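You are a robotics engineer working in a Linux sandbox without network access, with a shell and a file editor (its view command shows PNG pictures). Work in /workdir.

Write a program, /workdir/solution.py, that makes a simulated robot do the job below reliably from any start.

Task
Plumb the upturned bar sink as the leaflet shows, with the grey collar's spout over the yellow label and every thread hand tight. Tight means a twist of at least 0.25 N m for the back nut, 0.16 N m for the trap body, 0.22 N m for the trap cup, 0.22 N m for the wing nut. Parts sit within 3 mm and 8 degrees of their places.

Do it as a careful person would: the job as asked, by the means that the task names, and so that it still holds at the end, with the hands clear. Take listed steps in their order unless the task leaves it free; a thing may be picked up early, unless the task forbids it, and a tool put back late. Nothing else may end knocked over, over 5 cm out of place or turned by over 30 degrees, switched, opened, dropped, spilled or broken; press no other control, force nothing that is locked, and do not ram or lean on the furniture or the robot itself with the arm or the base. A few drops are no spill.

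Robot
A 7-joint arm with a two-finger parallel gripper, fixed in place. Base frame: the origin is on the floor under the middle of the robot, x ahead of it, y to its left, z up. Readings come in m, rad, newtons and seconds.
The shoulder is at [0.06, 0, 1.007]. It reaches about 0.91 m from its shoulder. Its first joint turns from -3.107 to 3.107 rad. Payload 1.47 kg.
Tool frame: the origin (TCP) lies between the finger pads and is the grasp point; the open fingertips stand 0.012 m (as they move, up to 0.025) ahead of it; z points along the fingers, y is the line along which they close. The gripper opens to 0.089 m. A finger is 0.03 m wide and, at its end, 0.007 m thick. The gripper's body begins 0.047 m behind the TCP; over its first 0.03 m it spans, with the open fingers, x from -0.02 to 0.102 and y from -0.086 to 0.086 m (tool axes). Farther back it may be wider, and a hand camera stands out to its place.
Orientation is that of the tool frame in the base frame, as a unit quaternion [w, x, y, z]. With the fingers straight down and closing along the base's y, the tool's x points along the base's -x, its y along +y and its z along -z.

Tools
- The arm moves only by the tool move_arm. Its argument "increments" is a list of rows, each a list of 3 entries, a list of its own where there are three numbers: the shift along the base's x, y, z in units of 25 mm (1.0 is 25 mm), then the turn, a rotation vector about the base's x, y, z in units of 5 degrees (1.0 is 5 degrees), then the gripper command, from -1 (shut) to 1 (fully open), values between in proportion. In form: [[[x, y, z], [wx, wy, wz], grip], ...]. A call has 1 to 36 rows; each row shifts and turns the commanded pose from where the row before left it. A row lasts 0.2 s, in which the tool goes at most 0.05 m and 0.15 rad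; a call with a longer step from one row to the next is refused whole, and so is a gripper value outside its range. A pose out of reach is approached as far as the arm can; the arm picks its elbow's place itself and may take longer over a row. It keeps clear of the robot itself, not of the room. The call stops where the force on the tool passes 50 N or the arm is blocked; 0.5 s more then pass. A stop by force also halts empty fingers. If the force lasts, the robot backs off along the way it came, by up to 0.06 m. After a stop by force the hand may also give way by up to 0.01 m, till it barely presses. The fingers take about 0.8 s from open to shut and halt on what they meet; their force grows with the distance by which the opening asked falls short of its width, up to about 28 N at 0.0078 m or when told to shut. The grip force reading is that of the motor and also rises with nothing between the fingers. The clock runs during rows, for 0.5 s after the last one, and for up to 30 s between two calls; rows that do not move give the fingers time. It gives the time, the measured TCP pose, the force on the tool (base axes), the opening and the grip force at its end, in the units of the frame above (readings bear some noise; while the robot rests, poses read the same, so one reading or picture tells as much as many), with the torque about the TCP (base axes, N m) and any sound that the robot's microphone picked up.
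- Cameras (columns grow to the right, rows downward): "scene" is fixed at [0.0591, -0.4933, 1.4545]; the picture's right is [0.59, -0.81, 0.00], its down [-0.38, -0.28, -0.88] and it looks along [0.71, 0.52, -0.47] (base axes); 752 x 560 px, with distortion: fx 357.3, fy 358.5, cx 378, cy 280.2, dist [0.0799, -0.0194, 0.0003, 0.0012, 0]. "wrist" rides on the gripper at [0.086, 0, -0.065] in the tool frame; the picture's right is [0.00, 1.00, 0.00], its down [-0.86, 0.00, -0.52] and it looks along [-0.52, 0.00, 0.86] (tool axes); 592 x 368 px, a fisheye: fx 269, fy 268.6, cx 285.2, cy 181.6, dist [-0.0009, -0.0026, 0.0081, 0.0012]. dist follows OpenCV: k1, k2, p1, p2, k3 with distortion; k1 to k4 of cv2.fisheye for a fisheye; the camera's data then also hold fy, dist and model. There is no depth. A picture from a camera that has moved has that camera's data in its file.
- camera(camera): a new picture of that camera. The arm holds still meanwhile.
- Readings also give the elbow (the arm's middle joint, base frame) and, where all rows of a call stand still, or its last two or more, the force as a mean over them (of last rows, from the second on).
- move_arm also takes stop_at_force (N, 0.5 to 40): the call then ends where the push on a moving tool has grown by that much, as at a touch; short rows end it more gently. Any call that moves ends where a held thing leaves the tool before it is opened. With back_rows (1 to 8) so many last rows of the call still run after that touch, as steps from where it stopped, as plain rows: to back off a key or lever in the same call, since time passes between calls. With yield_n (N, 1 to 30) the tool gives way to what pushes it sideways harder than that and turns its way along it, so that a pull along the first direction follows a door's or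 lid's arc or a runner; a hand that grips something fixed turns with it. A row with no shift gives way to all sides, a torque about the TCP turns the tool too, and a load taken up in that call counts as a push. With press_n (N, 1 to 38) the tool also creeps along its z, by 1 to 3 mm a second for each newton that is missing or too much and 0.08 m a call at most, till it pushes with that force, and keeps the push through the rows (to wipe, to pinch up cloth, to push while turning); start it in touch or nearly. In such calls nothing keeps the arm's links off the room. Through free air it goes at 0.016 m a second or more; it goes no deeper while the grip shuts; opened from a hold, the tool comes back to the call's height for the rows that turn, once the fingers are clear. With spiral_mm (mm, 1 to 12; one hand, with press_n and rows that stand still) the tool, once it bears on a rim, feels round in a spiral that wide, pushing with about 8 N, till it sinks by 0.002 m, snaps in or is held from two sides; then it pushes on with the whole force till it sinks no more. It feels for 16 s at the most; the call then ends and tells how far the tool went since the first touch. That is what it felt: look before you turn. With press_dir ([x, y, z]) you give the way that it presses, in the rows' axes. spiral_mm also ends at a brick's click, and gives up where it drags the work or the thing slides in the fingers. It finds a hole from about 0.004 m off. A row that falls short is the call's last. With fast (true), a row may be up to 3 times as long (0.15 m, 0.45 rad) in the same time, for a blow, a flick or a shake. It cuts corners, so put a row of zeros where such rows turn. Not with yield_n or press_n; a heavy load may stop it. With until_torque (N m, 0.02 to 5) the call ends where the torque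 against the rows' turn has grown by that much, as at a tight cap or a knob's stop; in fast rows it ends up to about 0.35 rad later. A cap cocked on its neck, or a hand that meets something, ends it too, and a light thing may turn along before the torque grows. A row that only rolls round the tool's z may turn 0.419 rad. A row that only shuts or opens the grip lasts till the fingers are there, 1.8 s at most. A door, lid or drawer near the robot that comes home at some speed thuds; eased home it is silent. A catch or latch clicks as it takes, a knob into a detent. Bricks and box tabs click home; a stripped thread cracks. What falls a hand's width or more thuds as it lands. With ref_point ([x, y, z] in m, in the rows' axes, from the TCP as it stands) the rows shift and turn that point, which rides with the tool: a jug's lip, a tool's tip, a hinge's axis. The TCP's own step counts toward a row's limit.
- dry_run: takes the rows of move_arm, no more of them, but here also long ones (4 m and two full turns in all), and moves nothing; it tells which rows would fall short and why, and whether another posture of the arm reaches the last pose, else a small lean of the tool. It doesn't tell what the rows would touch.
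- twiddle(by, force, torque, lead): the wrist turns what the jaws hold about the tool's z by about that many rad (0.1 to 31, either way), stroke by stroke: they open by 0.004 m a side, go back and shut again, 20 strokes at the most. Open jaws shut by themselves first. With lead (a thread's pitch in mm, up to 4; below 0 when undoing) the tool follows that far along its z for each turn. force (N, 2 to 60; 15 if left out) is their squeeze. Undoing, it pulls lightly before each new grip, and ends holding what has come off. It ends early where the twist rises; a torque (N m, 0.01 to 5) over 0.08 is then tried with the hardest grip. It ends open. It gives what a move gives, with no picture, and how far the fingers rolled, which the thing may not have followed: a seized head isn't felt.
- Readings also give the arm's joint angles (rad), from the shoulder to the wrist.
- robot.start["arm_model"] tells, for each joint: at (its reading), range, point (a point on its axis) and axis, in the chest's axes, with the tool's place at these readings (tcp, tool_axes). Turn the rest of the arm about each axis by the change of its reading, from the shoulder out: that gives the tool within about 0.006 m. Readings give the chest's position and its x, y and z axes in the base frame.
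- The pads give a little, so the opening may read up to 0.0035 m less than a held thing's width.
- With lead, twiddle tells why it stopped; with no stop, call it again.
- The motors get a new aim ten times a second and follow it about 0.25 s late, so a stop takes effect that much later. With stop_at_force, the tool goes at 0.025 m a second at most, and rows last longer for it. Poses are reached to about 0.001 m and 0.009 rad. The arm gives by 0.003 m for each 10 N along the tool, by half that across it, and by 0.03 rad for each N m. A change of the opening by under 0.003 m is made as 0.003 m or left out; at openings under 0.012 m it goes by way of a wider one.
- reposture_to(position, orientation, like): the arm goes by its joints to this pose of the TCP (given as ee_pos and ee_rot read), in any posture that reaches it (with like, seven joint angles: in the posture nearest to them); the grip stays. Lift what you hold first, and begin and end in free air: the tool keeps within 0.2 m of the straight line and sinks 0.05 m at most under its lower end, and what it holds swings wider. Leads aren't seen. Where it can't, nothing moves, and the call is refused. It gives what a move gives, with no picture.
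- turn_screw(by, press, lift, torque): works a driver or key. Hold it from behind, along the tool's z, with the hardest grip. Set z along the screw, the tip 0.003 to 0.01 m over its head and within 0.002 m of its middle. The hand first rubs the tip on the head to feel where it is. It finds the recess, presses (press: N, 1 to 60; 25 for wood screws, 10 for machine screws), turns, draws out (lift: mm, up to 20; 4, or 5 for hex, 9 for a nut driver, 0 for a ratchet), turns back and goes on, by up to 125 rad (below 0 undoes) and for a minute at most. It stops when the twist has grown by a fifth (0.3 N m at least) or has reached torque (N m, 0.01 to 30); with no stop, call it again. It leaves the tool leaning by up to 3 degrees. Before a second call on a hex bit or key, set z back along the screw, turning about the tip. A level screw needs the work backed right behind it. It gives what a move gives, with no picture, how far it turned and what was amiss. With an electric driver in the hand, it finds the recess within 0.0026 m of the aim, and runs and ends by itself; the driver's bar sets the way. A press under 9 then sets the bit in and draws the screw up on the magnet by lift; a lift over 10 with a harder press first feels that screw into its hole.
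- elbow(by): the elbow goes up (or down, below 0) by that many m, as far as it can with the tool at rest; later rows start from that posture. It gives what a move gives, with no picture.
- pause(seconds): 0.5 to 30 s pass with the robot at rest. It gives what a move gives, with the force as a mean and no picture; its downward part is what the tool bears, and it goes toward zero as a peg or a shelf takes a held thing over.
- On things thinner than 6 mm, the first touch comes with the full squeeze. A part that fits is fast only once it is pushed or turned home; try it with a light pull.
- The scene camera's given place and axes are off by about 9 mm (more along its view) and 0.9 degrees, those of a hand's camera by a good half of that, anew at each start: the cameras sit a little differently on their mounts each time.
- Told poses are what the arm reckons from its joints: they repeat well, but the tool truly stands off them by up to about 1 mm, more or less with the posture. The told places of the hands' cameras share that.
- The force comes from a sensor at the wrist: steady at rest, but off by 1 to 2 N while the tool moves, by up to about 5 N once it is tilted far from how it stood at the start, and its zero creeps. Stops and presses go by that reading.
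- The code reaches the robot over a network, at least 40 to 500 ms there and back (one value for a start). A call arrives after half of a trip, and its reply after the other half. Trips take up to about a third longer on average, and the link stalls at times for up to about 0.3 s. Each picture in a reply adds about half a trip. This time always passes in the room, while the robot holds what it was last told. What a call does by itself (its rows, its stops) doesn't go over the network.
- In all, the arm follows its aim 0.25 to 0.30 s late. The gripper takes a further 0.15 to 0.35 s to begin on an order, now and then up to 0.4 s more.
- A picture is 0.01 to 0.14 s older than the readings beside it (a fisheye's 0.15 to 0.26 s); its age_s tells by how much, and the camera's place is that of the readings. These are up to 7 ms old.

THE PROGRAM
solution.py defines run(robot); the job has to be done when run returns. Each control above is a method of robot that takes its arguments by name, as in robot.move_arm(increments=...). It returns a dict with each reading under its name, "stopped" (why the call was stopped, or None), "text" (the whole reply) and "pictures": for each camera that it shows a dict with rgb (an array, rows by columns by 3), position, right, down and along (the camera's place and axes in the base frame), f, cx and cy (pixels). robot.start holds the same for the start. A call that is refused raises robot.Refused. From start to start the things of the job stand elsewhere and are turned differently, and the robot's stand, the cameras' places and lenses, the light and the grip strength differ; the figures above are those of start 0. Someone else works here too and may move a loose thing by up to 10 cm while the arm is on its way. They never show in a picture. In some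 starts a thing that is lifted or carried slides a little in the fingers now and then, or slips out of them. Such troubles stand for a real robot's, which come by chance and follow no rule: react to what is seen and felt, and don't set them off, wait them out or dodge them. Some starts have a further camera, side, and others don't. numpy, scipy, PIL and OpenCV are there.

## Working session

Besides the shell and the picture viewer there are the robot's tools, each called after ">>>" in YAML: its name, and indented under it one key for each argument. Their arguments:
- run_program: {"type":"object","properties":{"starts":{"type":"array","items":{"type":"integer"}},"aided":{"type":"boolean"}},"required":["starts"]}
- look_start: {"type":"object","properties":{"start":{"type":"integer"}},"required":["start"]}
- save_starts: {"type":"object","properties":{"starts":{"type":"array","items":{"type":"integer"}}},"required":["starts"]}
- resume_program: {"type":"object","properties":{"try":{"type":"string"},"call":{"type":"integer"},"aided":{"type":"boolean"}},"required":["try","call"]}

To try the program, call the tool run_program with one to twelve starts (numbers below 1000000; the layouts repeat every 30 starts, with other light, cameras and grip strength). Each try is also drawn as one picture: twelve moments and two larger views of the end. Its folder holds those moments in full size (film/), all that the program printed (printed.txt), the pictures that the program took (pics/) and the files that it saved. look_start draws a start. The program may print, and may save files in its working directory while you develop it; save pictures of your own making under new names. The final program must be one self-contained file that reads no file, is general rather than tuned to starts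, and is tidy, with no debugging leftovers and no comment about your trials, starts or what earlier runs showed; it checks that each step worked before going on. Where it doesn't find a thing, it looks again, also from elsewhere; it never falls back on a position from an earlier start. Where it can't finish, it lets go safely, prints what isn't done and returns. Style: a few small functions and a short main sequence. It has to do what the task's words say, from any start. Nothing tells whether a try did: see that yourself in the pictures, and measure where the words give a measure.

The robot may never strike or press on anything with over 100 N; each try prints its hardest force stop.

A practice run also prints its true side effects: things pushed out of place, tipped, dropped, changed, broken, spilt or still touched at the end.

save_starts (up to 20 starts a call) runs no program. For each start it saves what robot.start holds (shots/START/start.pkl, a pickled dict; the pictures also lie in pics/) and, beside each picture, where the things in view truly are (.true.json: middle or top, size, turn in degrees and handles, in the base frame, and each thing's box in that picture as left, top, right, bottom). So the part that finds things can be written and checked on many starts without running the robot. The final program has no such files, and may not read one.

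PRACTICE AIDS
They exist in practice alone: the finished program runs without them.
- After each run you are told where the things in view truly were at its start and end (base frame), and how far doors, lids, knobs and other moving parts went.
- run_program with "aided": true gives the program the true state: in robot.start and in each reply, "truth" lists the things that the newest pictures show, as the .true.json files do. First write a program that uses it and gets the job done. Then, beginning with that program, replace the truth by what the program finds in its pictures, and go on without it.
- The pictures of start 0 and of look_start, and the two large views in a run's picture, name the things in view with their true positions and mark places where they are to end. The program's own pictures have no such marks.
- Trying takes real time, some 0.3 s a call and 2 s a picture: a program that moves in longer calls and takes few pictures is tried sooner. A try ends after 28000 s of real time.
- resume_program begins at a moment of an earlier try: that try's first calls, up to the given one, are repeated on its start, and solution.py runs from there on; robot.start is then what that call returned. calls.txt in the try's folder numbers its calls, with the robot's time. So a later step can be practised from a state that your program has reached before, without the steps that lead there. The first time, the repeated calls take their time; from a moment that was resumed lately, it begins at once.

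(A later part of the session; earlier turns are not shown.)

```bash
cd /workdir; cat src/5_pick.py src/6_fit.py
```

```text
# ---------------------------------------------------------------- picking up and setting down

TILTS = (0, 0.09, 0.17, 0.27, 0.38, 0.5, 0.62, 0.73, 0.84)
COLLAR_WALL = 0.006


@dataclass
class Hold:
    """A way to hold a part."""
    part: Part
    inside: np.ndarray          # the part's pose in the tool frame
    width: float                # of what is between the fingers
    opening: float              # with which they come and go
    final: bool                 # whether the part can go to its place like this
    cost: float

    @property
    def hang(self):
        """How far the fingers or the part reach from the TCP."""
        return max(0.025, norm(self.inside[:3, 3]))

    def tool(self, pos, yaw):
        """The tool pose that holds the part level at pos while the hand faces yaw."""
        tool = inv(self.inside)
        facing = tool[:2, 0] + tool[:2, 2]
        return frame(pos, yaw - np.arctan2(facing[1], facing[0])) @ tool


def pinch(part, pose, yaw, tilt, roll, side, width):
    """The tool pose that puts the fingertips at a part's flanks, just clear of the table."""
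    edge = min(0.015, 0.0025 / max(np.sin(tilt), 0.01))
    point = carry(pose, (part.grip_x, 0, part.tips)) + side * np.array([-np.sin(yaw), np.cos(yaw), 0])
    point[2] = max(point[2], TABLE + 0.0015 + edge * np.sin(tilt))
    return hand(point, yaw, tilt, roll) @ frame((0.015 - edge, 0, -tip(width - part.soft * part.squeeze)))


def directions(bench, part):
    """Yaws of the hand that suit a part, each with how far it is off the best one."""
    pose = bench.poses[part]
    if pose[2, 3] - part.origin > TABLE + 0.005:
        axis, slants = heading(bench.poses[REST]), (0, -0.12, 0.12)
    elif part.along:
        axis, slants = heading(pose), (0,) if part.upright else (0, -0.4, 0.4, -0.8, 0.8)
    else:
        return [(yaw, 0) for yaw in bench.arm.bearing(pose[:3, 3]) + np.arange(-2.8, 2.9, 0.2)]
    return [(axis + flip + slant, abs(slant)) for flip, slant in product((0, np.pi), slants)]


def holds(bench, part):
    """The ways to take a part where it lies."""
    pose = bench.poses[part]
    rolls = (0, -0.13, 0.13, -0.26, 0.26) if part.upright else (0,)
    sides = (0, -0.025, 0.025) if part is COLLAR else (0,)
    for (yaw, slant), tilt, roll, side in product(directions(bench, part), TILTS, rolls, sides):
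        width = COLLAR_WALL if side else part.width
        opening = 0.05 if slant > 0.2 else width + (0.01 if part.soft else 0.012 if part is WING_NUT else 0.015)
        final = tilt <= (0.17 if part.tips < 0 and not part.upright else 0) and slant < 0.2 and not side
        if part.upright:
            final = final and np.cos(yaw - heading(pose)) > 0
        wrist = abs(wrap(yaw - bench.arm.bearing(pose[:3, 3])))
        cost = 2 * (not final) + tilt + slant + abs(roll) + 10 * abs(side) + 0.05 * wrist
        yield Hold(part, inv(pinch(part, pose, yaw, tilt, roll, side, width)) @ pose, width, opening, final, cost)


def over_part(hold, tool):
    """The pose from which a part is looked at before it is taken."""
    return raised(tool, hold.part.height - hold.part.tips + 0.045)


def choose_hold(bench, step, part):
    """The best hold that the arm reaches with room for the hand."""
    arm, pose, options = bench.arm, bench.poses[part], []
    but = (part, REST) if bench.gap(REST, pose[:3, 3]) < 0 else (part,)
    for hold in holds(bench, part):
        tool, balls = pose @ inv(hold.inside), hand_balls(hold.opening)
        balls[:, :3] = carry(tool, balls[:, :3])
        fingertips = balls[balls[:, 3] < 0.005]
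        if len(part.boxes) == 1 or part is WING_NUT or prism_gap(fingertips, pose, part.boxes[1:], 1) > 0.003:
            room = bench.clearance(balls, but)
            options += [(hold.cost - 50 * min(room, 0.012), len(options), hold, tool)] * int(room > 0.002)
    for _, _, hold, tool in sorted(options):
        if (arm.reaches(tool) and arm.reaches(over_part(hold, tool)) and bench.clearance(arm.balls(tool, hold.opening), but) > 0.002
                and (part is not step.part or not hold.final or approach(bench, step, hold) is not None)):
            return hold
    raise Trouble("the hand finds no room to take it")


def pick_up(bench, step, part):
    arm = bench.arm
    hold = choose_hold(bench, step, part)
    arm.travel(over_part(hold, bench.poses[part] @ inv(hold.inside)), bench.cruise(), hold.opening)
    seen = bench.poses[part]
    bench.locate(part)
    found = bench.poses[part]
    turn = wrap(2 * (heading(found) - heading(seen))) / 2 if part.period else 0
    bench.poses[part] = frame(found[:3, 3], heading(seen) + turn) if abs(turn) < 0.3 and part.period < 4 else found
    if abs(wrap(heading(bench.poses[part]) - heading(seen))) > 0.3:
        return pick_up(bench, step, part)
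    tool = bench.poses[part] @ inv(hold.inside)
    above = raised(tool, part.height - part.tips + 0.012)
    arm.move(above)
    arm.settle(above, hold.inside[:3, 3])
    if arm.feel(tool) and arm.pose[2, 3] > tool[2, 3] + 0.002:
        raise Trouble("the fingers met something on the way down")
    arm.grip(max(hold.width - part.squeeze, 0))
    pose = bench.poses.pop(part)
    if not arm.holds or abs(arm.opening - hold.width + part.soft * part.squeeze) > 0.005:
        raise Trouble("the fingers did not close on it")
    across = hold.inside[1, 3]
    hold.inside = inv(arm.pose) @ pose
    hold.inside[1, 3] = across
    bench.held = hold


def check_hold(bench, view):
    """See how the part sits in the fingers."""
    hold, arm = bench.held, bench.arm
    if not arm.holds:
        raise Trouble("it slipped out of the fingers")
    note("hold", hold.part, arm.pose @ hold.inside)
    if hold.part.soft:
        return
    start = frame(hold.inside[:3, 3])
    outline = placed(hold.part.outline, inv(start) @ hold.inside)
    pose, share = refine([view], outline, arm.pose @ start, PLAN, (0.003, 0.0015, 0.001))
    note("plan", hold.part, pose @ inv(start) @ hold.inside, share=share, shift=1000 * (inv(arm.pose @ start) @ pose)[:3, 3])
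    full, share = refine([view], outline, arm.pose @ start, SPACE + [4], (0.006, 0.003, 0.0015, 0.001))
    note("full", hold.part, full @ inv(start) @ hold.inside, share=share, shift=1000 * (inv(arm.pose @ start) @ full)[:3, 3],
         pitch=np.degrees((inv(arm.pose @ start) @ full)[0, 2]))
    if norm((inv(arm.pose @ start) @ pose)[:3, 3]) < 0.0015:
        hold.inside = inv(arm.pose) @ pose @ inv(start) @ hold.inside


def let_go(bench):
    bench.arm.grip(bench.held.opening)
    bench.held = None


def set_aside(bench):
    """Stand the held part on an open place, where the upright hand can take it."""
    arm, hold = bench.arm, bench.held
    if hold.part.upright and hold.final:
        bench.loose[bench.loose.index(hold.part)] = hold.part.upright
        hold.part, hold.inside = hold.part.upright, hold.inside @ frame((), 0, np.pi / 2)
    part = hold.part
    for place, turn in product(bench.open_places()[:15], (-1.05, 1.05, -1.57, 1.57)):
        goal = hold.tool(place + (0, 0, part.origin), arm.bearing(place) + turn)
        if arm.reaches(goal) and bench.clearance(arm.balls(goal, hold.opening)) > 0.01:
            break
    else:
        raise Trouble("there is no open place for it")
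    height = bench.cruise(hold.hang)
    upright = hand((*place[:2], height), arm.bearing(place) + turn)
    arm.travel(upright, height)
    arm.travel(raised(goal, 0.03), height)
    check_hold(bench, bench.look())
    arm.feel(raised(goal, -0.005), 3)
    pose = arm.pose @ hold.inside
    let_go(bench)
    bench.poses[part] = frame((*pose[:2, 3], TABLE + part.origin), heading(pose) * bool(part.period))
    arm.move(raised(arm.aim, 0.03), step=0.01)
    arm.travel(upright, height)


def fetch(bench, step):
    """Take a step's part in a hold that fits its place, by way of an open place if need be."""
    for _ in range(4):
        part = bench.form(step.part)
        if part is None:
            raise Trouble("it is not in sight")
        pick_up(bench, step, part)
        if bench.held.final and part is step.part:
            return
        set_aside(bench)
    raise Trouble("no hold fits its place")


# ---------------------------------------------------------------- fitting

FIRST_STROKE = 1.2      # turned under a light push, so that a thread catches
FORK = 0.013            # opening of the fingers astride the wing nut's wings
FORK_PLAY = 0.3


def facings(bench, step):
    """Yaws in which the hand may work at a step's place, the best first."""
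    sink = bench.poses[SINK]
    if step.part is WING_NUT:
        return heading(sink) + FIRST_STROKE / 2 + np.array([0, np.pi])
    if step.post:
        return heading(sink) + np.array([0, -0.1, 0.1, -0.2, 0.2, -0.3, 0.3, -0.45, 0.45])
    return bench.arm.bearing(sink[:3, 3]) + np.array([0, 0.6, -0.6, 1.2, -1.2, 1.8])


def roomiest(bench, tools, width, stroke=0.0):
    """Of some poses, the first that the arm reaches with room for the hand and for a stroke of the wrist, or None."""
    arm = bench.arm
    tools = [tool for tool in tools if arm.reaches(tool) and arm.posture(tool)[6] + stroke < WRIST_LIMIT + 0.05]
    rooms = [min(bench.clearance(arm.balls(raised(tool, 0.005), width)), 0.006) for tool in tools]
    return tools[np.argmax(rooms)] if tools and max(rooms) > -0.002 else None


def approach(bench, step, hold):
    """The tool pose at which the held part comes to rest on its place, or None."""
    foot = bench.post(step, step.rests)
    if step.yaw is None:
        tools = [hold.tool(foot, yaw) for yaw in facings(bench, step)]
    else:
        tools = [frame(foot, heading(bench.poses[SINK]) + step.yaw) @ inv(hold.inside)]
    return roomiest(bench, tools, hold.opening, FIRST_STROKE * bool(step.turn))


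def line_up(bench, step):
    """Carry the held part to just over its place. Gives the pose at which it will rest."""
    arm, hold = bench.arm, bench.held
    goal, height = approach(bench, step, hold), bench.cruise(hold.hang)
    look = raised(goal, step.rim - step.rests + 0.045) @ frame((0 if step.post else -0.05, 0, 0))
    for pose in arm.way_up(look, height)[-1:] * bool(step.post) + [look]:
        arm.travel(pose, height)
        view = bench.look()
        bench.track_sink(view, step.mouth)
    check_hold(bench, view)
    if step.yaw is None:
        goal = hold.tool(bench.post(step, step.rests), heading(goal))
    else:
        goal = frame(bench.post(step, step.rests), heading(bench.poses[SINK]) + step.yaw) @ inv(hold.inside)
    arm.move(raised(goal, step.rim - step.rests + 0.025), step=0.015)
    above = raised(goal, step.rim - step.rests + 0.007)
    arm.move(above, step=0.01)
    arm.settle(above, hold.inside[:3, 3])
    return goal


def lower(bench, step, goal):
    """Let a rigid part down over its post, feeling for the way if it catches."""
    arm, hold = bench.arm, bench.held

    def high():
        return (arm.pose @ hold.inside)[2, 3] > step.rests + 0.002

    arm.feel(raised(goal, -0.002), step=0.002)
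    if high():
        arm.send((0, 0, 0), (0, 0, 0), 8, press_n=4)
    if high() and (arm.pose @ hold.inside)[2, 3] > step.rim - 0.004:
        arm.send((0, 0, 0), (0, 0, 0), 3, press_n=8, spiral_mm=3)
    if high():
        arm.feel(raised(arm.pose, goal[2, 3] - arm.pose[2, 3] - 0.003), 10, step=0.002)
    if high():
        raise Trouble("it does not go down over its place")
    felt = (arm.pose @ hold.inside)[:2, 3] - bench.post(step, 0)[:2]
    bench.poses[SINK] = frame(felt) @ bench.poses[SINK]


def slip_over(bench, step, goal):
    """Lay a squeezed rubber ring on the rim and let it spring round over it."""
    arm, hold = bench.arm, bench.held
    closed = hold.width - hold.part.squeeze
    arm.go(goal, step=0.003)
    for width in (0.044, 0.05, 0.054, 0.058, 0.064):
        arm.go(raised(goal, tip(width) - tip(closed)), width, still=2)


def put_on(bench, step):
    """Bring a step's part onto its post, start its thread if it has one, and let go."""
    arm = bench.arm
    fetch(bench, step)
    goal = line_up(bench, step)
    (slip_over if step.part.soft else lower)(bench, step, goal)
    if step.turn:
        foot = carry(arm.pose, bench.held.inside[:3, 3]) - arm.pose[:3, 3]
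        arm.roll(FIRST_STROKE, 0.12, press_n=4, until_torque=0.15, ref_point=foot.tolist())
    bench.loose.remove(step.part)
    let_go(bench)


def push_home(bench, step):
    """Push a part down with the fingertips until it sits at its height."""
    arm, top = bench.arm, step.seat + step.part.height
    goal = hand(bench.post(step, top + tip(step.push)), heading(arm.aim))
    arm.move(raised(goal, max(step.rim - top, 0) + 0.012), step=0.015)
    arm.grip(step.push)
    for force in (25, 38):
        arm.feel(raised(goal, -0.0004 * force), force)
        reached = arm.pose[2, 3] - tip(arm.opening)
        note("push", step.part, arm.pose, over=1000 * (reached - top))
        if reached < top + 0.0015:
            break
    arm.move(raised(goal, max(step.rim - top, 0) + 0.012), step=0.015)
    if abs(reached - top) > 0.002:
        raise Trouble(f"it is felt {1000 * (reached - top):.0f} mm off its seat")


def stroke(arm, step, free_run, zero):
    """Turn on to the wrist's limit: briskly for a free run, then slowly, and in small steps once the twist rises.
    Tells whether the thread is tight."""
    lead, small_steps = (step.rests - step.seat) / step.turn, 0
    if free_run > 0.2:
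        arm.roll(min(free_run, WRIST_LIMIT - arm.joints[6]), 0.25, lead, until_torque=0.15)
    for _ in range(60):
        if arm.twist - zero >= step.twist:
            return True
        room = WRIST_LIMIT - arm.joints[6]
        if room < 0.05:
            break
        small_steps = 6 if arm.stopped or arm.twist - zero > 0.09 else small_steps - 1
        if small_steps > 0:
            arm.roll(0.03, still=2)
        else:
            arm.roll(min(room, 2.3), 0.065, lead, until_torque=0.08)
    return False


def grip_again(bench, step, foot):
    """Turn the open hand back and grip a round part anew. Gives the twist that the open hand reads."""
    arm, part = bench.arm, step.part
    arm.grip(part.width + 0.013)
    arm.roll(-WRIST_LIMIT - arm.joints[6])
    goal = hand(bench.post(step, foot + part.tips + tip(part.width)), heading(arm.aim))
    arm.move(goal)
    arm.settle(goal, (0, 0, 0))
    zero = arm.twist
    arm.grip(part.width - part.squeeze)
    if not arm.holds:
        raise Trouble("it is not on its place")
    return zero


def fork_again(bench, step, foot, wings):
    """Lift the fingers off the wing nut, turn back and set them astride its wings, which lie along the yaw wings."""
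    arm = bench.arm
    goal = hand(bench.post(step, foot + 0.0125 + tip(FORK)), wings)
    arm.move(frame((*arm.aim[:2, 3], goal[2, 3] + 0.013), 0) @ frame(-arm.aim[:3, 3]) @ arm.aim)
    start = (arm.joints[6] + wrap(heading(arm.pose) - wings) + WRIST_LIMIT) % np.pi - WRIST_LIMIT
    arm.roll(start - arm.joints[6])
    for slant in (0, 0.3, -0.3, 0.6, -0.6):
        turned = hand(goal[:3, 3], heading(arm.aim) if not slant else along + slant)
        along = heading(turned) - slant
        arm.move(raised(turned, 0.013), FORK, still=2)
        zero = arm.twist
        if not arm.feel(turned) or arm.pose[2, 3] < goal[2, 3] + 0.002:
            return zero
    raise Trouble("the fingers do not go astride its wings")


def tighten(bench, step):
    """Screw a part down stroke by stroke until the wrist feels the twist asked."""
    arm, turned, wings = bench.arm, FIRST_STROKE, heading(bench.arm.pose)
    play = FORK_PLAY * (step.part is WING_NUT)
    while turned < step.turn + 10:
        foot = step.rests + (step.seat - step.rests) * min(turned / step.turn, 1)
        zero = fork_again(bench, step, foot, wings) if play else grip_again(bench, step, foot)
        start = arm.joints[6]
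        tight = stroke(arm, step, step.turn - turned - 2, zero)
        turned += arm.joints[6] - start - play
        wings = heading(arm.pose) + play
        note("stroke", step.part, arm.pose, turned=turned, twist=arm.twist - zero)
        if tight:
            break
    if play:
        arm.roll(-play)
    else:
        arm.grip(step.part.width + 0.013)
    if not tight or turned < 0.75 * step.turn:
        raise Trouble("its thread does not run to a tight seat")


def recover(bench, attempt):
    """Free the hand and look at the whole table again, from other places than last time."""
    arm = bench.arm
    arm.aim = arm.pose
    if bench.held and arm.holds:
        set_aside(bench)
    elif arm.holds:
        arm.grip(arm.opening + 0.012)
    bench.held = None
    bench.survey(0.12 * (-1) ** attempt)


def fit(bench, step):
    for attempt in range(4):
        try:
            if attempt:
                recover(bench, attempt)
            put_on(bench, step)
            break
        except Trouble as trouble:
            print(f"{step.part.name}: {trouble}")
    else:
        raise Trouble("it could not be put on")
    if step.push:
        push_home(bench, step)
    if step.turn:
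        tighten(bench, step)
    bench.stack.append(([(step.post, 0, 0, 0, step.part.radius)], step.seat + step.part.height))


def run(robot):
    bench, to_do = Bench(Arm(robot)), list(STEPS)
    try:
        bench.survey()
        while to_do:
            fit(bench, to_do[0])
            note("fitted", to_do[0].part, None)
            to_do.pop(0)
    except Trouble as trouble:
        print(f"Stopped: {trouble}. Not done: {', '.join(step.part.name for step in to_do)}")
    for pose in bench.arm.way_up(bench.arm.pose, bench.cruise(0.06)):
        bench.arm.go(pose)
```

```bash
cd /workdir; cat dev/shim.py dev/build.py dev/exp.py dev/start1.py; ls dev runs
```

```text
import time as _time, traceback as _tb
_T={'last':{}, 'n':0, 'things':[]}
_log=open('log.txt','w')
def _w(*a):
    print(*a,file=_log); _log.flush()
def _truth(shape,pose):
    c=[t for t in _T['things'] if t['name'] in shape.name or shape.name in t['name']]
    if not c: return None
    t=min(c,key=lambda t:norm(np.array(t['centre'])-pose[:3,3]) if pose is not None else -t['centre'][2])
    return t
def _origin(t):
    c=np.array(t['centre'],float); y=np.radians(t['yaw']); u=np.array([np.cos(y),np.sin(y),0]); v=np.array([-u[1],u[0],0])
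    if t['name']=='bar sink': return c-0.035*u-(0,0,0.078),y
    if t['name']=='overflow collar': return c+0.014*u-(0,0,0.009),y+np.pi
    if t['name']=='trap body': return (c-0.016*u-0.037*v,y+np.pi/2) if t['tilt']>45 else (c-0.016*u*0+0.016*v-(0,0,0.037),y)
    return c-(0,0,t['size'][2]/2),y
def note(tag,shape,pose,**k):
    s=f"## {tag} {shape.name} "+' '.join(f'{a}={np.round(b,2)}' for a,b in k.items())
    if tag=='fitted':
        _R.camera(camera='wrist') if _T['aided'] else None
        s+=' '+' | '.join(f"{t['name']} {t['centre']} {t['yaw']} {t['tilt']}" for t in _T['things'] if t['name'] in shape.name or t['name']=='bar sink')
        print(f"t={_T['last'].get('time')} n={_T['n']}",s[3:])
    elif tag not in('stroke','push'):
        t=_truth(shape,pose); s+=f" at {np.round(pose[:3,3],4)} yaw {np.degrees(heading(pose)):.1f}"
        if t:
            o,y=_origin(t); s+=f" ERR {np.round(1000*(pose[:3,3]-o),1)} {np.degrees(wrap(heading(pose)-y)):.1f} tilt {t['tilt']}"
    _w(s)
class _Spy:
    def __init__(s,r): s.r=r; s.start=r.start; s.Refused=r.Refused
    def __getattr__(s,name):
        def call(**k):
            who='>'.join(f.name for f in _tb.extract_stack()[:-1] if f.name in globals() and f.name not in('run','_run','fit','put_on','fetch') or f.name in('travel','settle','survey','feel','grip','roll'))
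            try: r=getattr(s.r,name)(**k)
            except s.Refused as e: _w('REFUSED',who,name,e); raise
            _T['n']+=1; _T['last']=r
            if name=='camera': _T['things']=r.get('truth',[]); _w(_T['n'],who,'camera'); return r
            w,x,y,z=r['ee_rot']; R=Rotation.from_quat([x,y,z,w]).as_matrix()
            extra=[l for l in r['text'].split('\n') if l.split(':')[0] not in ('time','ee_pos','ee_rot','wrist_force','torque','opening','grip_force','joint angles','elbow','chest position','chest axes','mean force','stopped','joints allow a turn about the tool\'s z of') and l!=r['stopped']]
            _w(_T['n'],f"{r['time']}",who,name[:3],*[a for a in k if a in('press_n','spiral_mm')],r['ee_pos'],f"y{np.arctan2(R[1,0],R[0,0]):.2f} t{np.degrees(np.arccos(np.clip(-R[2,2],-1,1))):.0f} j{r['joint angles'][6]:.2f} F{r['wrist_force']} T{r['torque'][2]} o{r['opening']} g{r['grip_force']}",('STOP '+r['stopped'][:110]) if r['stopped'] else '',*extra)
            return r
        return call
_run=run
def print(*a,**k):
    import builtins
    builtins.print(*a,**k)
    if 'file' not in k: _w('@@',*a)
def run(robot):
    global _R
    _R=_Spy(robot); _T['aided']='truth' in robot.start
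    _run(_R)
import glob,sys
s=''.join(open(f).read() for f in sorted(glob.glob('/workdir/src/[0-9]_*.py')))
open('/workdir/dev/sol.py','w').write(s)
if len(sys.argv)>1:
    for f in sys.argv[2:]: s+='\n\n'+open(f).read()
    open('/workdir/solution.py','w').write(s)
# experiment harness: appended after shim.py; defines X(robot) -> arm, and truth()
def X(robot,width):
    global _R
    robot.start.setdefault('arm_model',START1['arm_model'])
    _R=_Spy(robot); _T['aided']=True; arm=Arm(_R); arm.width=width; return arm
def truth(*names):
    for t in _R.camera(camera='wrist').get('truth',[]):
        if t['name'] in names: _w('   TRUTH',t['name'],t['centre'],t['yaw'],t['tilt'])
START1={'arm_model': {'at': [-0.60406, -0.50684, 0.27, 2.11569, 0.1302, 1.51774, 2.76757],
               'axis': [[0.0, 0.0, 1.0], [0.568, 0.8231, 0.0], [-0.3996, 0.2757, 0.8743], [0.3555, 0.9257, -0.1295], [0.9297, -0.3645, -0.053], [0.365, 0.931, 0.0002], [0.0002, 0.0001, -1.0]],
               'point': [[0.06, 0.0, 0.0], [0.06, 0.0, 0.0], [-0.0571, 0.0808, 0.2562], [-0.0127, 0.0672, 0.2807], [0.3132, -0.0498, 0.3393], [0.3132, -0.0498, 0.3393], [0.3839, -0.0775, 0.2423]],
               'range': [[-3.05433, 3.05433], [-2.02458, 2.05949], [-3.05433, 3.05433], [-0.05236, 3.15905], [-3.05433, 3.05433], [-1.65806, 3.10669], [-3.05433, 3.05433]],
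               'slides': [False, False, False, False, False, False, False],
               'tcp': [0.384, -0.0775, 0.0925],
               'tool_axes': [[-1.0, -0.0003, -0.0002], [-0.0003, 1.0, 0.0001], [0.0002, 0.0001, -1.0]]},
 'chest axes': [[1.0, 0.0004, 0.0], [-0.0004, 1.0, 0.0], [0.0, 0.0, 1.0]],
 'chest position': [-0.0001, -0.0002, 1.007]}
dev:
ba.py
base.py
build.py
cal.pkl
cam.py
d1.npy
d1b.npy
data.py
exp.py
head.py
kin.py
lay.py
leaf.py
m2.py
m3.py
meas.py
sheet.py
shim.py
sol.py
start1.py
t.py
t1.py
t2.py
t3.py
t4.py
t5.py
t6.py
t7.py
t8.py
tab.py
v0.py
v1.py
vis.py

runs:
002_start1
004_start1
005_start1
006_start1
007_start1
008_start1
009_start1
010_start1
011_start1
012_start1
013_start1
014_start1
015_start1
016_start1
017_start1
018_start1
019_start1
020_start1
021_start1
022_start1
023_start1
024_start1
025_start1
026_start1
027_start1
028_start30
028_start32
028_start33
028_start37
028_start38
028_start41
028_start45
028_start47
028_start51
028_start55
028_start58
028_start59
029_start60
029_start61
029_start68
029_start80
030_start61
```

```bash
cd /workdir; for s in 61 68 80 60; do echo == $s; grep -n "@@" runs/029_start$s/log.txt; done; sed -n '/^23[0-9] /,$p' runs/029_start61/log.txt | cut -c1-230 | head -60
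```

```text
== 61
84:@@ t=None n=76 fitted blue washer  bar sink [0.475, 0.239, 0.818] -89.0 0 | blue washer [0.477, 0.128, 0.746] 87.0 0
123:@@ t=None n=107 fitted clamp disc  bar sink [0.475, 0.239, 0.818] -89.0 0 | clamp disc [0.477, 0.129, 0.752] 134.0 0
253:@@ t=None n=217 fitted wing nut  bar sink [0.475, 0.238, 0.818] -89.0 0 | wing nut [0.476, 0.128, 0.767] -80.0 0
292:@@ Stopped: the hand did not get through (stopped in row 2: the held thing left the tool; the commanded pose is now the measured one). Not done: lower black gasket, overflow collar, upper black gasket, back nut, trap body, red seal, dip tube, trap cup
== 68
78:@@ t=None n=70 fitted blue washer  bar sink [0.454, 0.063, 0.818] -167.0 0 | blue washer [0.346, 0.039, 0.746] 19.0 0
113:@@ t=None n=97 fitted clamp disc  bar sink [0.454, 0.063, 0.818] -167.0 0 | clamp disc [0.348, 0.04, 0.752] 53.0 0
242:@@ t=None n=206 fitted wing nut  bar sink [0.454, 0.063, 0.818] -168.0 0 | wing nut [0.347, 0.039, 0.767] -150.0 0
279:@@ Stopped: the hand did not get through (stopped in row 4: the held thing left the tool; the commanded pose is now the measured one). Not done: lower black gasket, overflow collar, upper black gasket, back nut, trap body, red seal, dip tube, trap cup
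== 80
83:@@ t=None n=75 fitted blue washer  bar sink [0.511, 0.205, 0.818] -97.0 0 | blue washer [0.497, 0.096, 0.746] 84.0 0
119:@@ t=None n=103 fitted clamp disc  bar sink [0.511, 0.205, 0.818] -97.0 0 | clamp disc [0.498, 0.096, 0.752] 40.0 0
294:@@ t=None n=254 fitted wing nut  bar sink [0.511, 0.205, 0.818] -97.0 0 | wing nut [0.498, 0.095, 0.767] 99.0 0
333:@@ t=None n=287 fitted lower black gasket  bar sink [0.511, 0.205, 0.818] -97.0 0 | black gasket [0.464, 0.503, 0.758] -89.0 0 | black gasket [0.515, 0.24, 0.842] -148.0 0
404:@@ t=None n=347 fitted overflow collar  bar sink [0.511, 0.205, 0.818] -97.0 0 | overflow collar [0.518, 0.253, 0.854] -103.0 0
441:@@ Stopped: the hand did not get through (stopped in row 3: the held thing left the tool; the commanded pose is now the measured one). Not done: upper black gasket, back nut, trap body, red seal, dip tube, trap cup
== 60
84:@@ Stopped: the hand did not get through (stopped in row 3: the held thing left the tool; the commanded pose is now the measured one). Not done: blue washer, clamp disc, wing nut, lower black gasket, overflow collar, upper black gasket, back nut, trap body, red seal, dip tube, trap cup
230 378.3 pick_up>grip mov [0.4003, 0.4607, 0.779] y1.57 t0 j-0.62 F[-0.2, 0.8, 2.2] T0.01 o0.0388 g2.4 
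231 380.0 line_up>travel mov [0.3997, 0.4598, 0.9605] y1.57 t0 j-0.62 F[-0.1, 0.7, -0.9] T0.01 o0.0388 g1.5 
232 380.9 line_up>travel mov [0.3922, 0.4504, 0.961] y1.57 t0 j-0.62 F[-0.6, 0.6, -0.4] T0.01 o0.0388 g1.8 
233 383.2 line_up>travel rep [0.4323, 0.2469, 0.9636] y0.59 t0 j0.00 F[-0.4, 0.4, -0.4] T0.01 o0.0388 g2.1 
234 384.9 line_up>travel mov [0.4324, 0.2468, 0.9639] y0.59 t0 j0.00 F[-0.4, 0.3, -0.2] T0.01 o0.0388 g2.2 
235 line_up camera
## track sink share=1.0 at [0.4738 0.2731 0.74  ] yaw -89.4 ERR [-0.6  0.1  0. ] -0.4 tilt 0
## hold lower black gasket  at [0.4327 0.2471 0.9409] yaw -56.6 ERR [0.7 0.1 0.4] 91.4 tilt 0
236 386.7 line_up mov [0.4739, 0.2728, 0.9441] y0.58 t0 j-0.02 F[-0.4, 0.3, 0.0] T0.02 o0.0388 g1.8 
237 387.7 line_up mov [0.4732, 0.2728, 0.9253] y0.58 t0 j-0.02 F[-0.4, 0.9, -0.4] T0.01 o0.0388 g1.8 
238 389.0 slip_over mov [0.473, 0.2729, 0.9191] y0.58 t0 j-0.02 F[-1.0, 0.6, 0.7] T0.02 o0.0388 g2.4 
239 390.7 slip_over mov [0.4733, 0.2728, 0.9181] y0.58 t0 j-0.02 F[-0.8, 0.8, -0.5] T0.02 o0.044 g0.0 
240 392.4 slip_over mov [0.4733, 0.2728, 0.9182] y0.58 t0 j-0.02 F[-0.7, 0.6, -0.6] T0.02 o0.0512 g1.2 
241 393.7 slip_over mov [0.4733, 0.2726, 0.9171] y0.58 t0 j-0.02 F[-0.6, 0.4, -0.6] T0.02 o0.0572 g8.1 
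242 395.5 slip_over mov [0.4734, 0.2727, 0.9162] y0.58 t0 j-0.02 F[-0.9, 0.4, -0.3] T0.02 o0.058 g0.2 
243 397.3 slip_over mov [0.4734, 0.2726, 0.9153] y0.58 t0 j-0.02 F[-0.7, 0.4, -0.2] T0.01 o0.064 g0.1 
244 398.9 let_go>grip mov [0.4734, 0.2726, 0.9153] y0.58 t0 j-0.02 F[-0.8, 0.5, -0.3] T0.01 o0.068 g0.0 
245 400.0 push_home mov [0.4735, 0.2726, 0.9305] y0.58 t0 j-0.02 F[-0.5, 0.4, -0.3] T0.02 o0.068 g0.2 
246 401.7 push_home>grip mov [0.4737, 0.2726, 0.9309] y0.58 t0 j-0.02 F[-0.4, 0.4, -0.4] T0.01 o0.0508 g0.0 
247 404.8 push_home>feel mov [0.4753, 0.2736, 0.9176] y0.59 t1 j-0.01 F[-0.3, 0.3, 4.9] T-0.03 o0.0512 g17.3 STOP stopped in row 12: the force on the tool changed by as much as was asked; the commanded pose now lies on the r
## push lower black gasket over=49.86
248 406.3 push_home>feel mov [0.4734, 0.2723, 0.9091] y0.59 t0 j-0.00 F[-0.2, 0.8, 0.2] T0.01 o0.058 g17.5 STOP stopped in row 3: the held thing left the tool; the commanded pose is now the measured one
## push lower black gasket over=42.57
249 407.5 push_home mov [0.4736, 0.2735, 0.9307] y0.58 t0 j0.01 F[-0.2, 0.6, -0.3] T0.01 o0.0508 g0.1 STOP stopped in row 2: the held thing left the tool; the commanded pose is now the measured one
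@@ Stopped: the hand did not get through (stopped in row 2: the held thing left the tool; the commanded pose is now the measured one). Not done: lower black gasket, overflow collar, upper black gasket, back nut, trap body, red sea
250 408.6  mov [0.4735, 0.2732, 0.9957] y0.58 t0 j0.01 F[-0.5, 0.7, -0.4] T0.01 o0.0504 g0.1 
```

```bash
cd /workdir; cat runs/030_start61/log.txt | cut -c1-220; ls runs/030_start61/pics; ls runs/029_start80/pics | wc -l
```

```text
1 truth camera
   TRUTH bar sink [0.475, 0.238, 0.818] -89.0 0
   TRUTH black gasket [0.402, 0.537, 0.758] -91.0 0
   TRUTH black gasket [0.472, 0.272, 0.897] -150.0 8
2 395.7  mov [0.4732, 0.2726, 0.9148] y0.58 t0 j-0.02 F[-0.7, 0.6, -0.5] T0.01 o0.058 g14.5 
3 truth camera
   TRUTH black gasket [0.402, 0.537, 0.758] -91.0 0
   TRUTH black gasket [0.472, 0.272, 0.895] -150.0 8
4 397.6  mov [0.4739, 0.2731, 0.9136] y0.59 t0 j-0.00 F[0.6, 1.4, 0.8] T0.03 o0.058 g14.4 
5 truth camera
   TRUTH black gasket [0.402, 0.537, 0.758] -91.0 0
   TRUTH black gasket [0.473, 0.273, 0.894] -150.0 9
6 399.6  mov [0.4739, 0.2731, 0.9118] y0.58 t0 j-0.00 F[2.3, 1.8, 1.4] T0.02 o0.058 g14.5 
7 truth camera
   TRUTH black gasket [0.402, 0.537, 0.758] -91.0 0
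   TRUTH black gasket [0.473, 0.273, 0.892] -150.0 13
8 401.5  mov [0.4742, 0.2731, 0.9105] y0.58 t0 j-0.00 F[1.7, 1.5, 2.7] T0.03 o0.058 g14.7 
9 truth camera
   TRUTH black gasket [0.402, 0.537, 0.758] -91.0 0
   TRUTH black gasket [0.473, 0.273, 0.891] -150.0 17
10 403.4  mov [0.4744, 0.2731, 0.9099] y0.59 t0 j-0.00 F[0.9, 1.0, 5.1] T0.04 o0.058 g14.9 
11 truth camera
   TRUTH black gasket [0.402, 0.537, 0.758] -91.0 0
   TRUTH black gasket [0.474, 0.273, 0.89] -150.0 18
12 405.4  mov [0.4744, 0.2731, 0.9099] y0.59 t0 j-0.01 F[-0.9, -0.1, 8.6] T0.04 o0.058 g14.7 
13 truth camera
   TRUTH black gasket [0.402, 0.537, 0.758] -91.0 0
   TRUTH black gasket [0.474, 0.273, 0.89] -150.0 18
14 407.3 grip mov [0.4743, 0.2731, 0.9099] y0.59 t1 j-0.00 F[-1.1, -0.3, 8.6] T0.03 o0.058 g27.1 
15 truth camera
   TRUTH black gasket [0.402, 0.537, 0.758] -91.0 0
   TRUTH black gasket [0.474, 0.273, 0.89] -150.0 18
16 409.5  mov [0.4743, 0.2731, 0.9099] y0.59 t1 j-0.00 F[-7.1, -4.4, 22.3] T0.06 o0.058 g26.8 
17 truth camera
   TRUTH black gasket [0.402, 0.537, 0.758] -91.0 0
   TRUTH black gasket [0.474, 0.273, 0.89] -150.0 18
18 411.6  mov [0.4756, 0.2739, 0.9049] y0.59 t1 j-0.00 F[-4.7, -3.4, 23.8] T0.08 o0.058 g26.9 
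19 truth camera
   TRUTH black gasket [0.402, 0.537, 0.758] -91.0 0
   TRUTH black gasket [0.474, 0.273, 0.89] -150.0 18
20 413.8  mov [0.4768, 0.2748, 0.8981] y0.59 t1 j-0.01 F[-3.7, -1.7, 23.9] T0.08 o0.0576 g26.4 
21 truth camera
   TRUTH black gasket [0.402, 0.537, 0.758] -91.0 0
   TRUTH black gasket [0.474, 0.273, 0.89] -150.0 18
22 415.9  mov [0.4777, 0.2753, 0.8918] y0.59 t1 j-0.01 F[-2.2, -1.1, 23.7] T0.09 o0.0576 g26.0 
23 truth camera
   TRUTH black gasket [0.402, 0.537, 0.758] -91.0 0
   TRUTH black gasket [0.474, 0.273, 0.89] -150.0 18
24 418.2  mov [0.4779, 0.2756, 0.8843] y0.59 t1 j-0.01 F[-1.0, 0.4, 23.6] T0.09 o0.0572 g25.1 
25 truth camera
   TRUTH black gasket [0.402, 0.537, 0.758] -91.0 0
   TRUTH black gasket [0.474, 0.273, 0.89] -150.0 18
26 421.1  mov [0.4768, 0.275, 0.8689] y0.59 t1 j0.00 F[3.8, 1.2, 10.3] T0.11 o0.06 g18.2 
27 truth camera
   TRUTH black gasket [0.402, 0.537, 0.758] -91.0 0
   TRUTH black gasket [0.474, 0.273, 0.89] -150.0 18
28 423.5 grip mov [0.4768, 0.2749, 0.8689] y0.59 t0 j-0.00 F[-0.3, 0.7, -0.2] T0.01 o0.0684 g0.1 
29 truth camera
   TRUTH bar sink [0.475, 0.239, 0.818] -89.0 0
   TRUTH black gasket [0.402, 0.537, 0.758] -91.0 0
   TRUTH black gasket [0.474, 0.273, 0.89] -150.0 18
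280_wrist.json
280_wrist.png
282_wrist.json
282_wrist.png
285_wrist.json
285_wrist.png
287_wrist.json
287_wrist.png
289_wrist.json
289_wrist.png
291_wrist.json
291_wrist.png
293_wrist.json
293_wrist.png
295_wrist.json
295_wrist.png
297_wrist.json
297_wrist.png
299_wrist.json
299_wrist.png
301_wrist.json
301_wrist.png
303_wrist.json
303_wrist.png
305_wrist.json
305_wrist.png
308_wrist.json
308_wrist.png
310_wrist.json
310_wrist.png
78
```

```bash
cd /workdir; for r in 012 013 014 015; do echo == $r; ls runs/${r}_start1 | tr '\n' ' '; echo; grep -v "bar sink" runs/${r}_start1/printed.txt | cut -c1-200 | head -48; done
```

```text
== 012
calls.txt film film.png pics printed.txt solution.py 
grip t=13.4 p=[0.4026, 0.5378, 0.7758] yaw=1.554 F=[0.3, -0.2, 0.6] T=[0.02, 0.04, 0.0] o=0.0552 g=0.9 j7=-0.36  mean force: [0.1, -0.08, 0.16]
grip t=16.0 p=[0.4023, 0.5375, 0.7746] yaw=1.554 F=[0.1, 0.0, 0.0] T=[-0.01, 0.01, 0.0] o=0.0532 g=1.1 j7=-0.36  mean force: [0.11, -0.02, 0.36]
grip t=18.2 p=[0.4023, 0.5376, 0.7748] yaw=1.554 F=[0.1, -0.1, 0.1] T=[0.02, 0.0, 0.0] o=0.0496 g=1.4 j7=-0.36  mean force: [0.06, -0.02, 0.1]
grip t=20.2 p=[0.4025, 0.5376, 0.7753] yaw=1.554 F=[0.2, 0.4, 1.1] T=[-0.02, 0.01, 0.01] o=0.0408 g=2.3 j7=-0.36  mean force: [0.05, 0.0, 0.86]
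grip t=22.4 p=[0.4024, 0.5376, 0.7755] yaw=1.554 F=[0.3, 0.2, -0.1] T=[0.1, -0.02, 0.03] o=0.0296 g=27.3 j7=-0.36  mean force: [0.17, 0.09, 0.82]
grip t=24.7 p=[0.4025, 0.5377, 0.7755] yaw=1.554 F=[0.2, 0.0, 0.1] T=[0.01, 0.03, 0.0] o=0.0684 g=0.1 j7=-0.36  mean force: [0.15, -0.03, -0.04]
grip t=26.7 p=[0.4025, 0.5377, 0.7755] yaw=1.554 F=[0.3, 0.1, -0.1] T=[-0.03, 0.05, 0.01] o=0.054 g=0.9 j7=-0.36  mean force: [0.18, -0.02, 0.02]
up t=28.1 p=[0.4022, 0.5376, 0.8002] yaw=1.554 F=[0.3, 0.2, -0.2] T=[-0.03, 0.05, 0.0] o=0.054 g=0.6 j7=-0.367 
   TRUTH black gasket [0.402, 0.537, 0.778] -91.0 0 [0.058, 0.058, 0.005]
   TRUTH black gasket [0.401, 0.461, 0.758] -91.0 0 [0.058, 0.058, 0.005]
   TRUTH black gasket [0.402, 0.537, 0.758] -91.0 0 [0.058, 0.058, 0.005]
   TRUTH black gasket [0.401, 0.461, 0.758] -91.0 0 [0.058, 0.058, 0.005]
down t=42.4 p=[0.4725, 0.2733, 0.8623] yaw=0.797 F=[0.0, 0.2, 0.5] T=[-0.04, 0.01, 0.0] o=0.0536 g=0.1 j7=-0.166 stopped in row 32: the force on the tool changed by as much as was asked; the commanded
   TRUTH black gasket [0.402, 0.537, 0.758] -91.0 0 [0.058, 0.058, 0.005]
   TRUTH black gasket [0.401, 0.461, 0.758] -91.0 0 [0.058, 0.058, 0.005]
grip t=44.4 p=[0.4724, 0.2733, 0.8623] yaw=0.797 F=[-0.2, 0.3, -0.2] T=[-0.04, -0.03, 0.01] o=0.0684 g=0.0 j7=-0.166  mean force: [0.09, 0.16, 0.04]
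   TRUTH black gasket [0.402, 0.537, 0.758] -91.0 0 [0.058, 0.058, 0.005]
   TRUTH black gasket [0.401, 0.461, 0.758] -91.0 0 [0.058, 0.058, 0.005]
== 013
calls.txt film film.png pics printed.txt solution.py 
grip t=11.4 p=[0.4022, 0.5377, 0.7763] yaw=1.554 F=[0.1, 0.3, 0.2] T=[-0.03, 0.0, 0.0] o=0.0484 g=1.3 j7=-0.36  mean force: [-0.1, 0.04, 0.3]
up t=13.1 p=[0.4019, 0.537, 0.7999] yaw=1.554 F=[0.2, 0.0, -0.4] T=[0.0, 0.03, 0.0] o=0.0484 g=0.8 j7=-0.367 
   TRUTH black gasket [0.402, 0.536, 0.782] -91.0 0 [0.058, 0.058, 0.005]
   TRUTH black gasket [0.4, 0.461, 0.758] -91.0 0 [0.058, 0.058, 0.005]
   TRUTH black gasket [0.472, 0.273, 0.907] -135.0 0 [0.058, 0.058, 0.005]
   TRUTH black gasket [0.4, 0.461, 0.758] -91.0 0 [0.058, 0.058, 0.005]
down t=22.0 p=[0.4721, 0.2727, 0.916] yaw=0.799 F=[-0.7, 0.6, 0.7] T=[0.04, 0.06, 0.01] o=0.0488 g=2.1 j7=-0.187 
   TRUTH black gasket [0.472, 0.272, 0.898] -134.0 1 [0.058, 0.058, 0.005]
   TRUTH black gasket [0.4, 0.461, 0.758] -91.0 0 [0.058, 0.058, 0.005]
grip t=24.0 p=[0.4724, 0.2726, 0.9162] yaw=0.799 F=[0.1, 0.0, -0.2] T=[0.01, 0.01, 0.0] o=0.0624 g=0.2 j7=-0.187  mean force: [-0.06, 0.03, -0.03]
   TRUTH black gasket [0.472, 0.273, 0.89] -134.0 24 [0.058, 0.058, 0.005]
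   TRUTH black gasket [0.4, 0.461, 0.758] -91.0 0 [0.058, 0.058, 0.005]
   TRUTH black gasket [0.472, 0.273, 0.89] -134.0 24 [0.058, 0.058, 0.005]
   TRUTH black gasket [0.4, 0.461, 0.758] -91.0 0 [0.058, 0.058, 0.005]
push t=28.6 p=[0.4731, 0.2728, 0.9218] yaw=0.801 F=[0.4, -0.1, -0.1] T=[0.0, 0.07, 0.0] o=0.0484 g=0.1 j7=-0.19 stopped in row 5: the force on the tool changed by as much as was asked; the commanded p
   TRUTH black gasket [0.473, 0.273, 0.894] -134.0 3 [0.058, 0.058, 0.005]
   TRUTH black gasket [0.4, 0.461, 0.758] -91.0 0 [0.058, 0.058, 0.005]
   TRUTH black gasket [0.473, 0.273, 0.894] -134.0 3 [0.058, 0.058, 0.005]
   TRUTH black gasket [0.4, 0.461, 0.758] -91.0 0 [0.058, 0.058, 0.005]
grip t=37.2 p=[0.4002, 0.4619, 0.7765] yaw=1.554 F=[0.2, 0.0, -0.2] T=[0.0, 0.02, 0.0] o=0.0488 g=0.4 j7=-0.417  mean force: [0.11, 0.01, -0.16]
up t=38.8 p=[0.4, 0.4613, 0.7998] yaw=1.554 F=[0.0, 0.0, 0.0] T=[-0.01, 0.01, 0.0] o=0.0488 g=0.1 j7=-0.429 
   TRUTH black gasket [0.473, 0.273, 0.894] -134.0 3 [0.058, 0.058, 0.005]
   TRUTH black gasket [0.4, 0.46, 0.782] -91.0 0 [0.058, 0.058, 0.005]
   TRUTH black gasket [0.473, 0.273, 0.894] -134.0 3 [0.058, 0.058, 0.005]
   TRUTH black gasket [0.401, 0.462, 0.758] -91.0 0 [0.058, 0.058, 0.005]
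down t=45.6 p=[0.4751, 0.2734, 0.9191] yaw=0.795 F=[-0.7, -0.9, 5.1] T=[-0.12, -0.04, -0.03] o=0.0488 g=1.2 j7=-0.176 
   TRUTH black gasket [0.473, 0.273, 0.894] -134.0 2 [0.058, 0.058, 0.005]
   TRUTH black gasket [0.401, 0.462, 0.758] -91.0 0 [0.058, 0.058, 0.005]
grip t=48.0 p=[0.4747, 0.2737, 0.9193] yaw=0.795 F=[0.2, 0.4, 0.1] T=[-0.06, 0.02, 0.0] o=0.0624 g=0.0 j7=-0.175  mean force: [0.09, 0.2, 0.23]
   TRUTH black gasket [0.473, 0.273, 0.894] -134.0 2 [0.058, 0.058, 0.005]
   TRUTH black gasket [0.401, 0.462, 0.758] -91.0 0 [0.058, 0.058, 0.005]
   TRUTH black gasket [0.473, 0.273, 0.894] -134.0 2 [0.058, 0.058, 0.005]
   TRUTH black gasket [0.401, 0.462, 0.758] -91.0 0 [0.058, 0.058, 0.005]
push t=52.9 p=[0.4728, 0.2733, 0.9194] yaw=0.795 F=[0.1, 0.1, 0.2] T=[-0.01, 0.04, 0.0] o=0.0484 g=0.1 j7=-0.173 stopped in row 6: the force on the tool changed by as much as was asked; the commanded 
   TRUTH black gasket [0.473, 0.273, 0.893] -134.0 1 [0.058, 0.058, 0.005]
   TRUTH black gasket [0.401, 0.462, 0.758] -91.0 0 [0.058, 0.058, 0.005]
   TRUTH black gasket [0.473, 0.273, 0.893] -134.0 1 [0.058, 0.058, 0.005]
   TRUTH black gasket [0.401, 0.462, 0.758] -91.0 0 [0.058, 0.058, 0.005]
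== 014
calls.txt film film.png pics printed.txt solution.py 
above t=40.0 p=[0.4724, 0.2731, 0.9245] yaw=1.554 F=[0.1, 0.0, 0.1] T=[0.01, 0.02, 0.0] o=0.0516 g=0.0 j7=-0.925  mean force: [-0.25, -0.24, 0.32]
push 5 t=42.4 p=[0.4726, 0.2727, 0.9066] yaw=1.554 F=[-0.2, -0.3, 0.6] T=[-0.02, 0.06, 0.01] o=0.0516 g=0.4 j7=-0.918 stopped in row 8: the force on the tool changed by as much as was asked; the comma
   TRUTH black gasket [0.469, 0.258, 0.891] -157.0 37 [0.058, 0.058, 0.005]
   TRUTH black gasket [0.433, 0.422, 0.753] -103.0 21 [0.058, 0.058, 0.005]
push 10 t=44.4 p=[0.4716, 0.274, 0.902] yaw=1.554 F=[-2.8, -0.4, 1.3] T=[0.03, 0.1, -0.01] o=0.052 g=1.3 j7=-0.913 stopped in row 5: the force on the tool changed by as much as was asked; the commande
   TRUTH black gasket [0.469, 0.258, 0.891] -157.0 37 [0.058, 0.058, 0.005]
   TRUTH black gasket [0.433, 0.422, 0.753] -103.0 21 [0.058, 0.058, 0.005]
push 15 t=47.8 p=[0.4711, 0.2731, 0.869] yaw=1.554 F=[-4.5, 0.5, 2.7] T=[-0.04, 0.05, -0.05] o=0.0524 g=2.8 j7=-0.892 
   TRUTH black gasket [0.469, 0.258, 0.891] -157.0 38 [0.058, 0.058, 0.005]
   TRUTH black gasket [0.433, 0.422, 0.753] -103.0 21 [0.058, 0.058, 0.005]
push 25 t=49.1 p=[0.4711, 0.273, 0.8689] yaw=1.554 F=[-4.0, 0.3, 2.7] T=[-0.02, 0.09, -0.05] o=0.0524 g=1.9 j7=-0.892  mean force: [-4.16, 0.42, 2.61]
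   TRUTH black gasket [0.469, 0.258, 0.891] -157.0 38 [0.058, 0.058, 0.005]
   TRUTH black gasket [0.433, 0.422, 0.753] -103.0 21 [0.058, 0.058, 0.005]
   TRUTH black gasket [0.468, 0.257, 0.89] -161.0 46 [0.058, 0.058, 0.005]
   TRUTH black gasket [0.433, 0.422, 0.753] -103.0 21 [0.058, 0.058, 0.005]
== 015
calls.txt film film.png pics printed.txt solution.py 
above t=31.4 p=[0.4728, 0.2731, 0.9251] yaw=0.799 F=[0.1, -0.1, -0.1] T=[0.02, 0.01, 0.0] o=0.0512 g=0.0 j7=-0.19  mean force: [0.18, 0.03, 0.04]
push 5 t=33.4 p=[0.4734, 0.2732, 0.9186] yaw=0.799 F=[-0.6, 0.2, 1.2] T=[0.02, 0.02, 0.01] o=0.0512 g=0.0 j7=-0.187 stopped in row 5: the force on the tool changed by as much as was asked; the command
   TRUTH black gasket [0.473, 0.273, 0.893] -134.0 1 [0.058, 0.058, 0.005]
   TRUTH black gasket [0.4, 0.461, 0.758] -91.0 0 [0.058, 0.058, 0.005]
push 10 t=35.2 p=[0.474, 0.2728, 0.9178] yaw=0.797 F=[-0.9, 0.4, 1.6] T=[-0.07, -0.01, -0.02] o=0.0512 g=0.1 j7=-0.185 stopped in row 4: the force on the tool changed by as much as was asked; the comm
   TRUTH black gasket [0.473, 0.273, 0.893] -134.0 1 [0.058, 0.058, 0.005]
   TRUTH black gasket [0.4, 0.461, 0.758] -91.0 0 [0.058, 0.058, 0.005]
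push 15 t=37.4 p=[0.4734, 0.2728, 0.9142] yaw=0.797 F=[-0.4, 0.2, 0.1] T=[-0.03, -0.03, 0.0] o=0.0512 g=0.0 j7=-0.18 stopped in row 6: the force on the tool changed by as much as was asked; the comman
   TRUTH black gasket [0.474, 0.273, 0.887] -134.0 3 [0.058, 0.058, 0.005]
   TRUTH black gasket [0.4, 0.461, 0.758] -91.0 0 [0.058, 0.058, 0.005]
push 25 t=41.7 p=[0.4742, 0.2724, 0.8806] yaw=0.797 F=[-5.4, -5.7, 18.4] T=[-0.22, 0.2, 0.0] o=0.0528 g=5.0 j7=-0.164 
   TRUTH black gasket [0.474, 0.273, 0.856] -134.0 4 [0.058, 0.058, 0.005]
   TRUTH black gasket [0.4, 0.461, 0.758] -91.0 0 [0.058, 0.058, 0.005]
   TRUTH black gasket [0.474, 0.273, 0.856] -134.0 3 [0.058, 0.058, 0.005]
   TRUTH black gasket [0.4, 0.461, 0.758] -91.0 0 [0.058, 0.058, 0.005]
```

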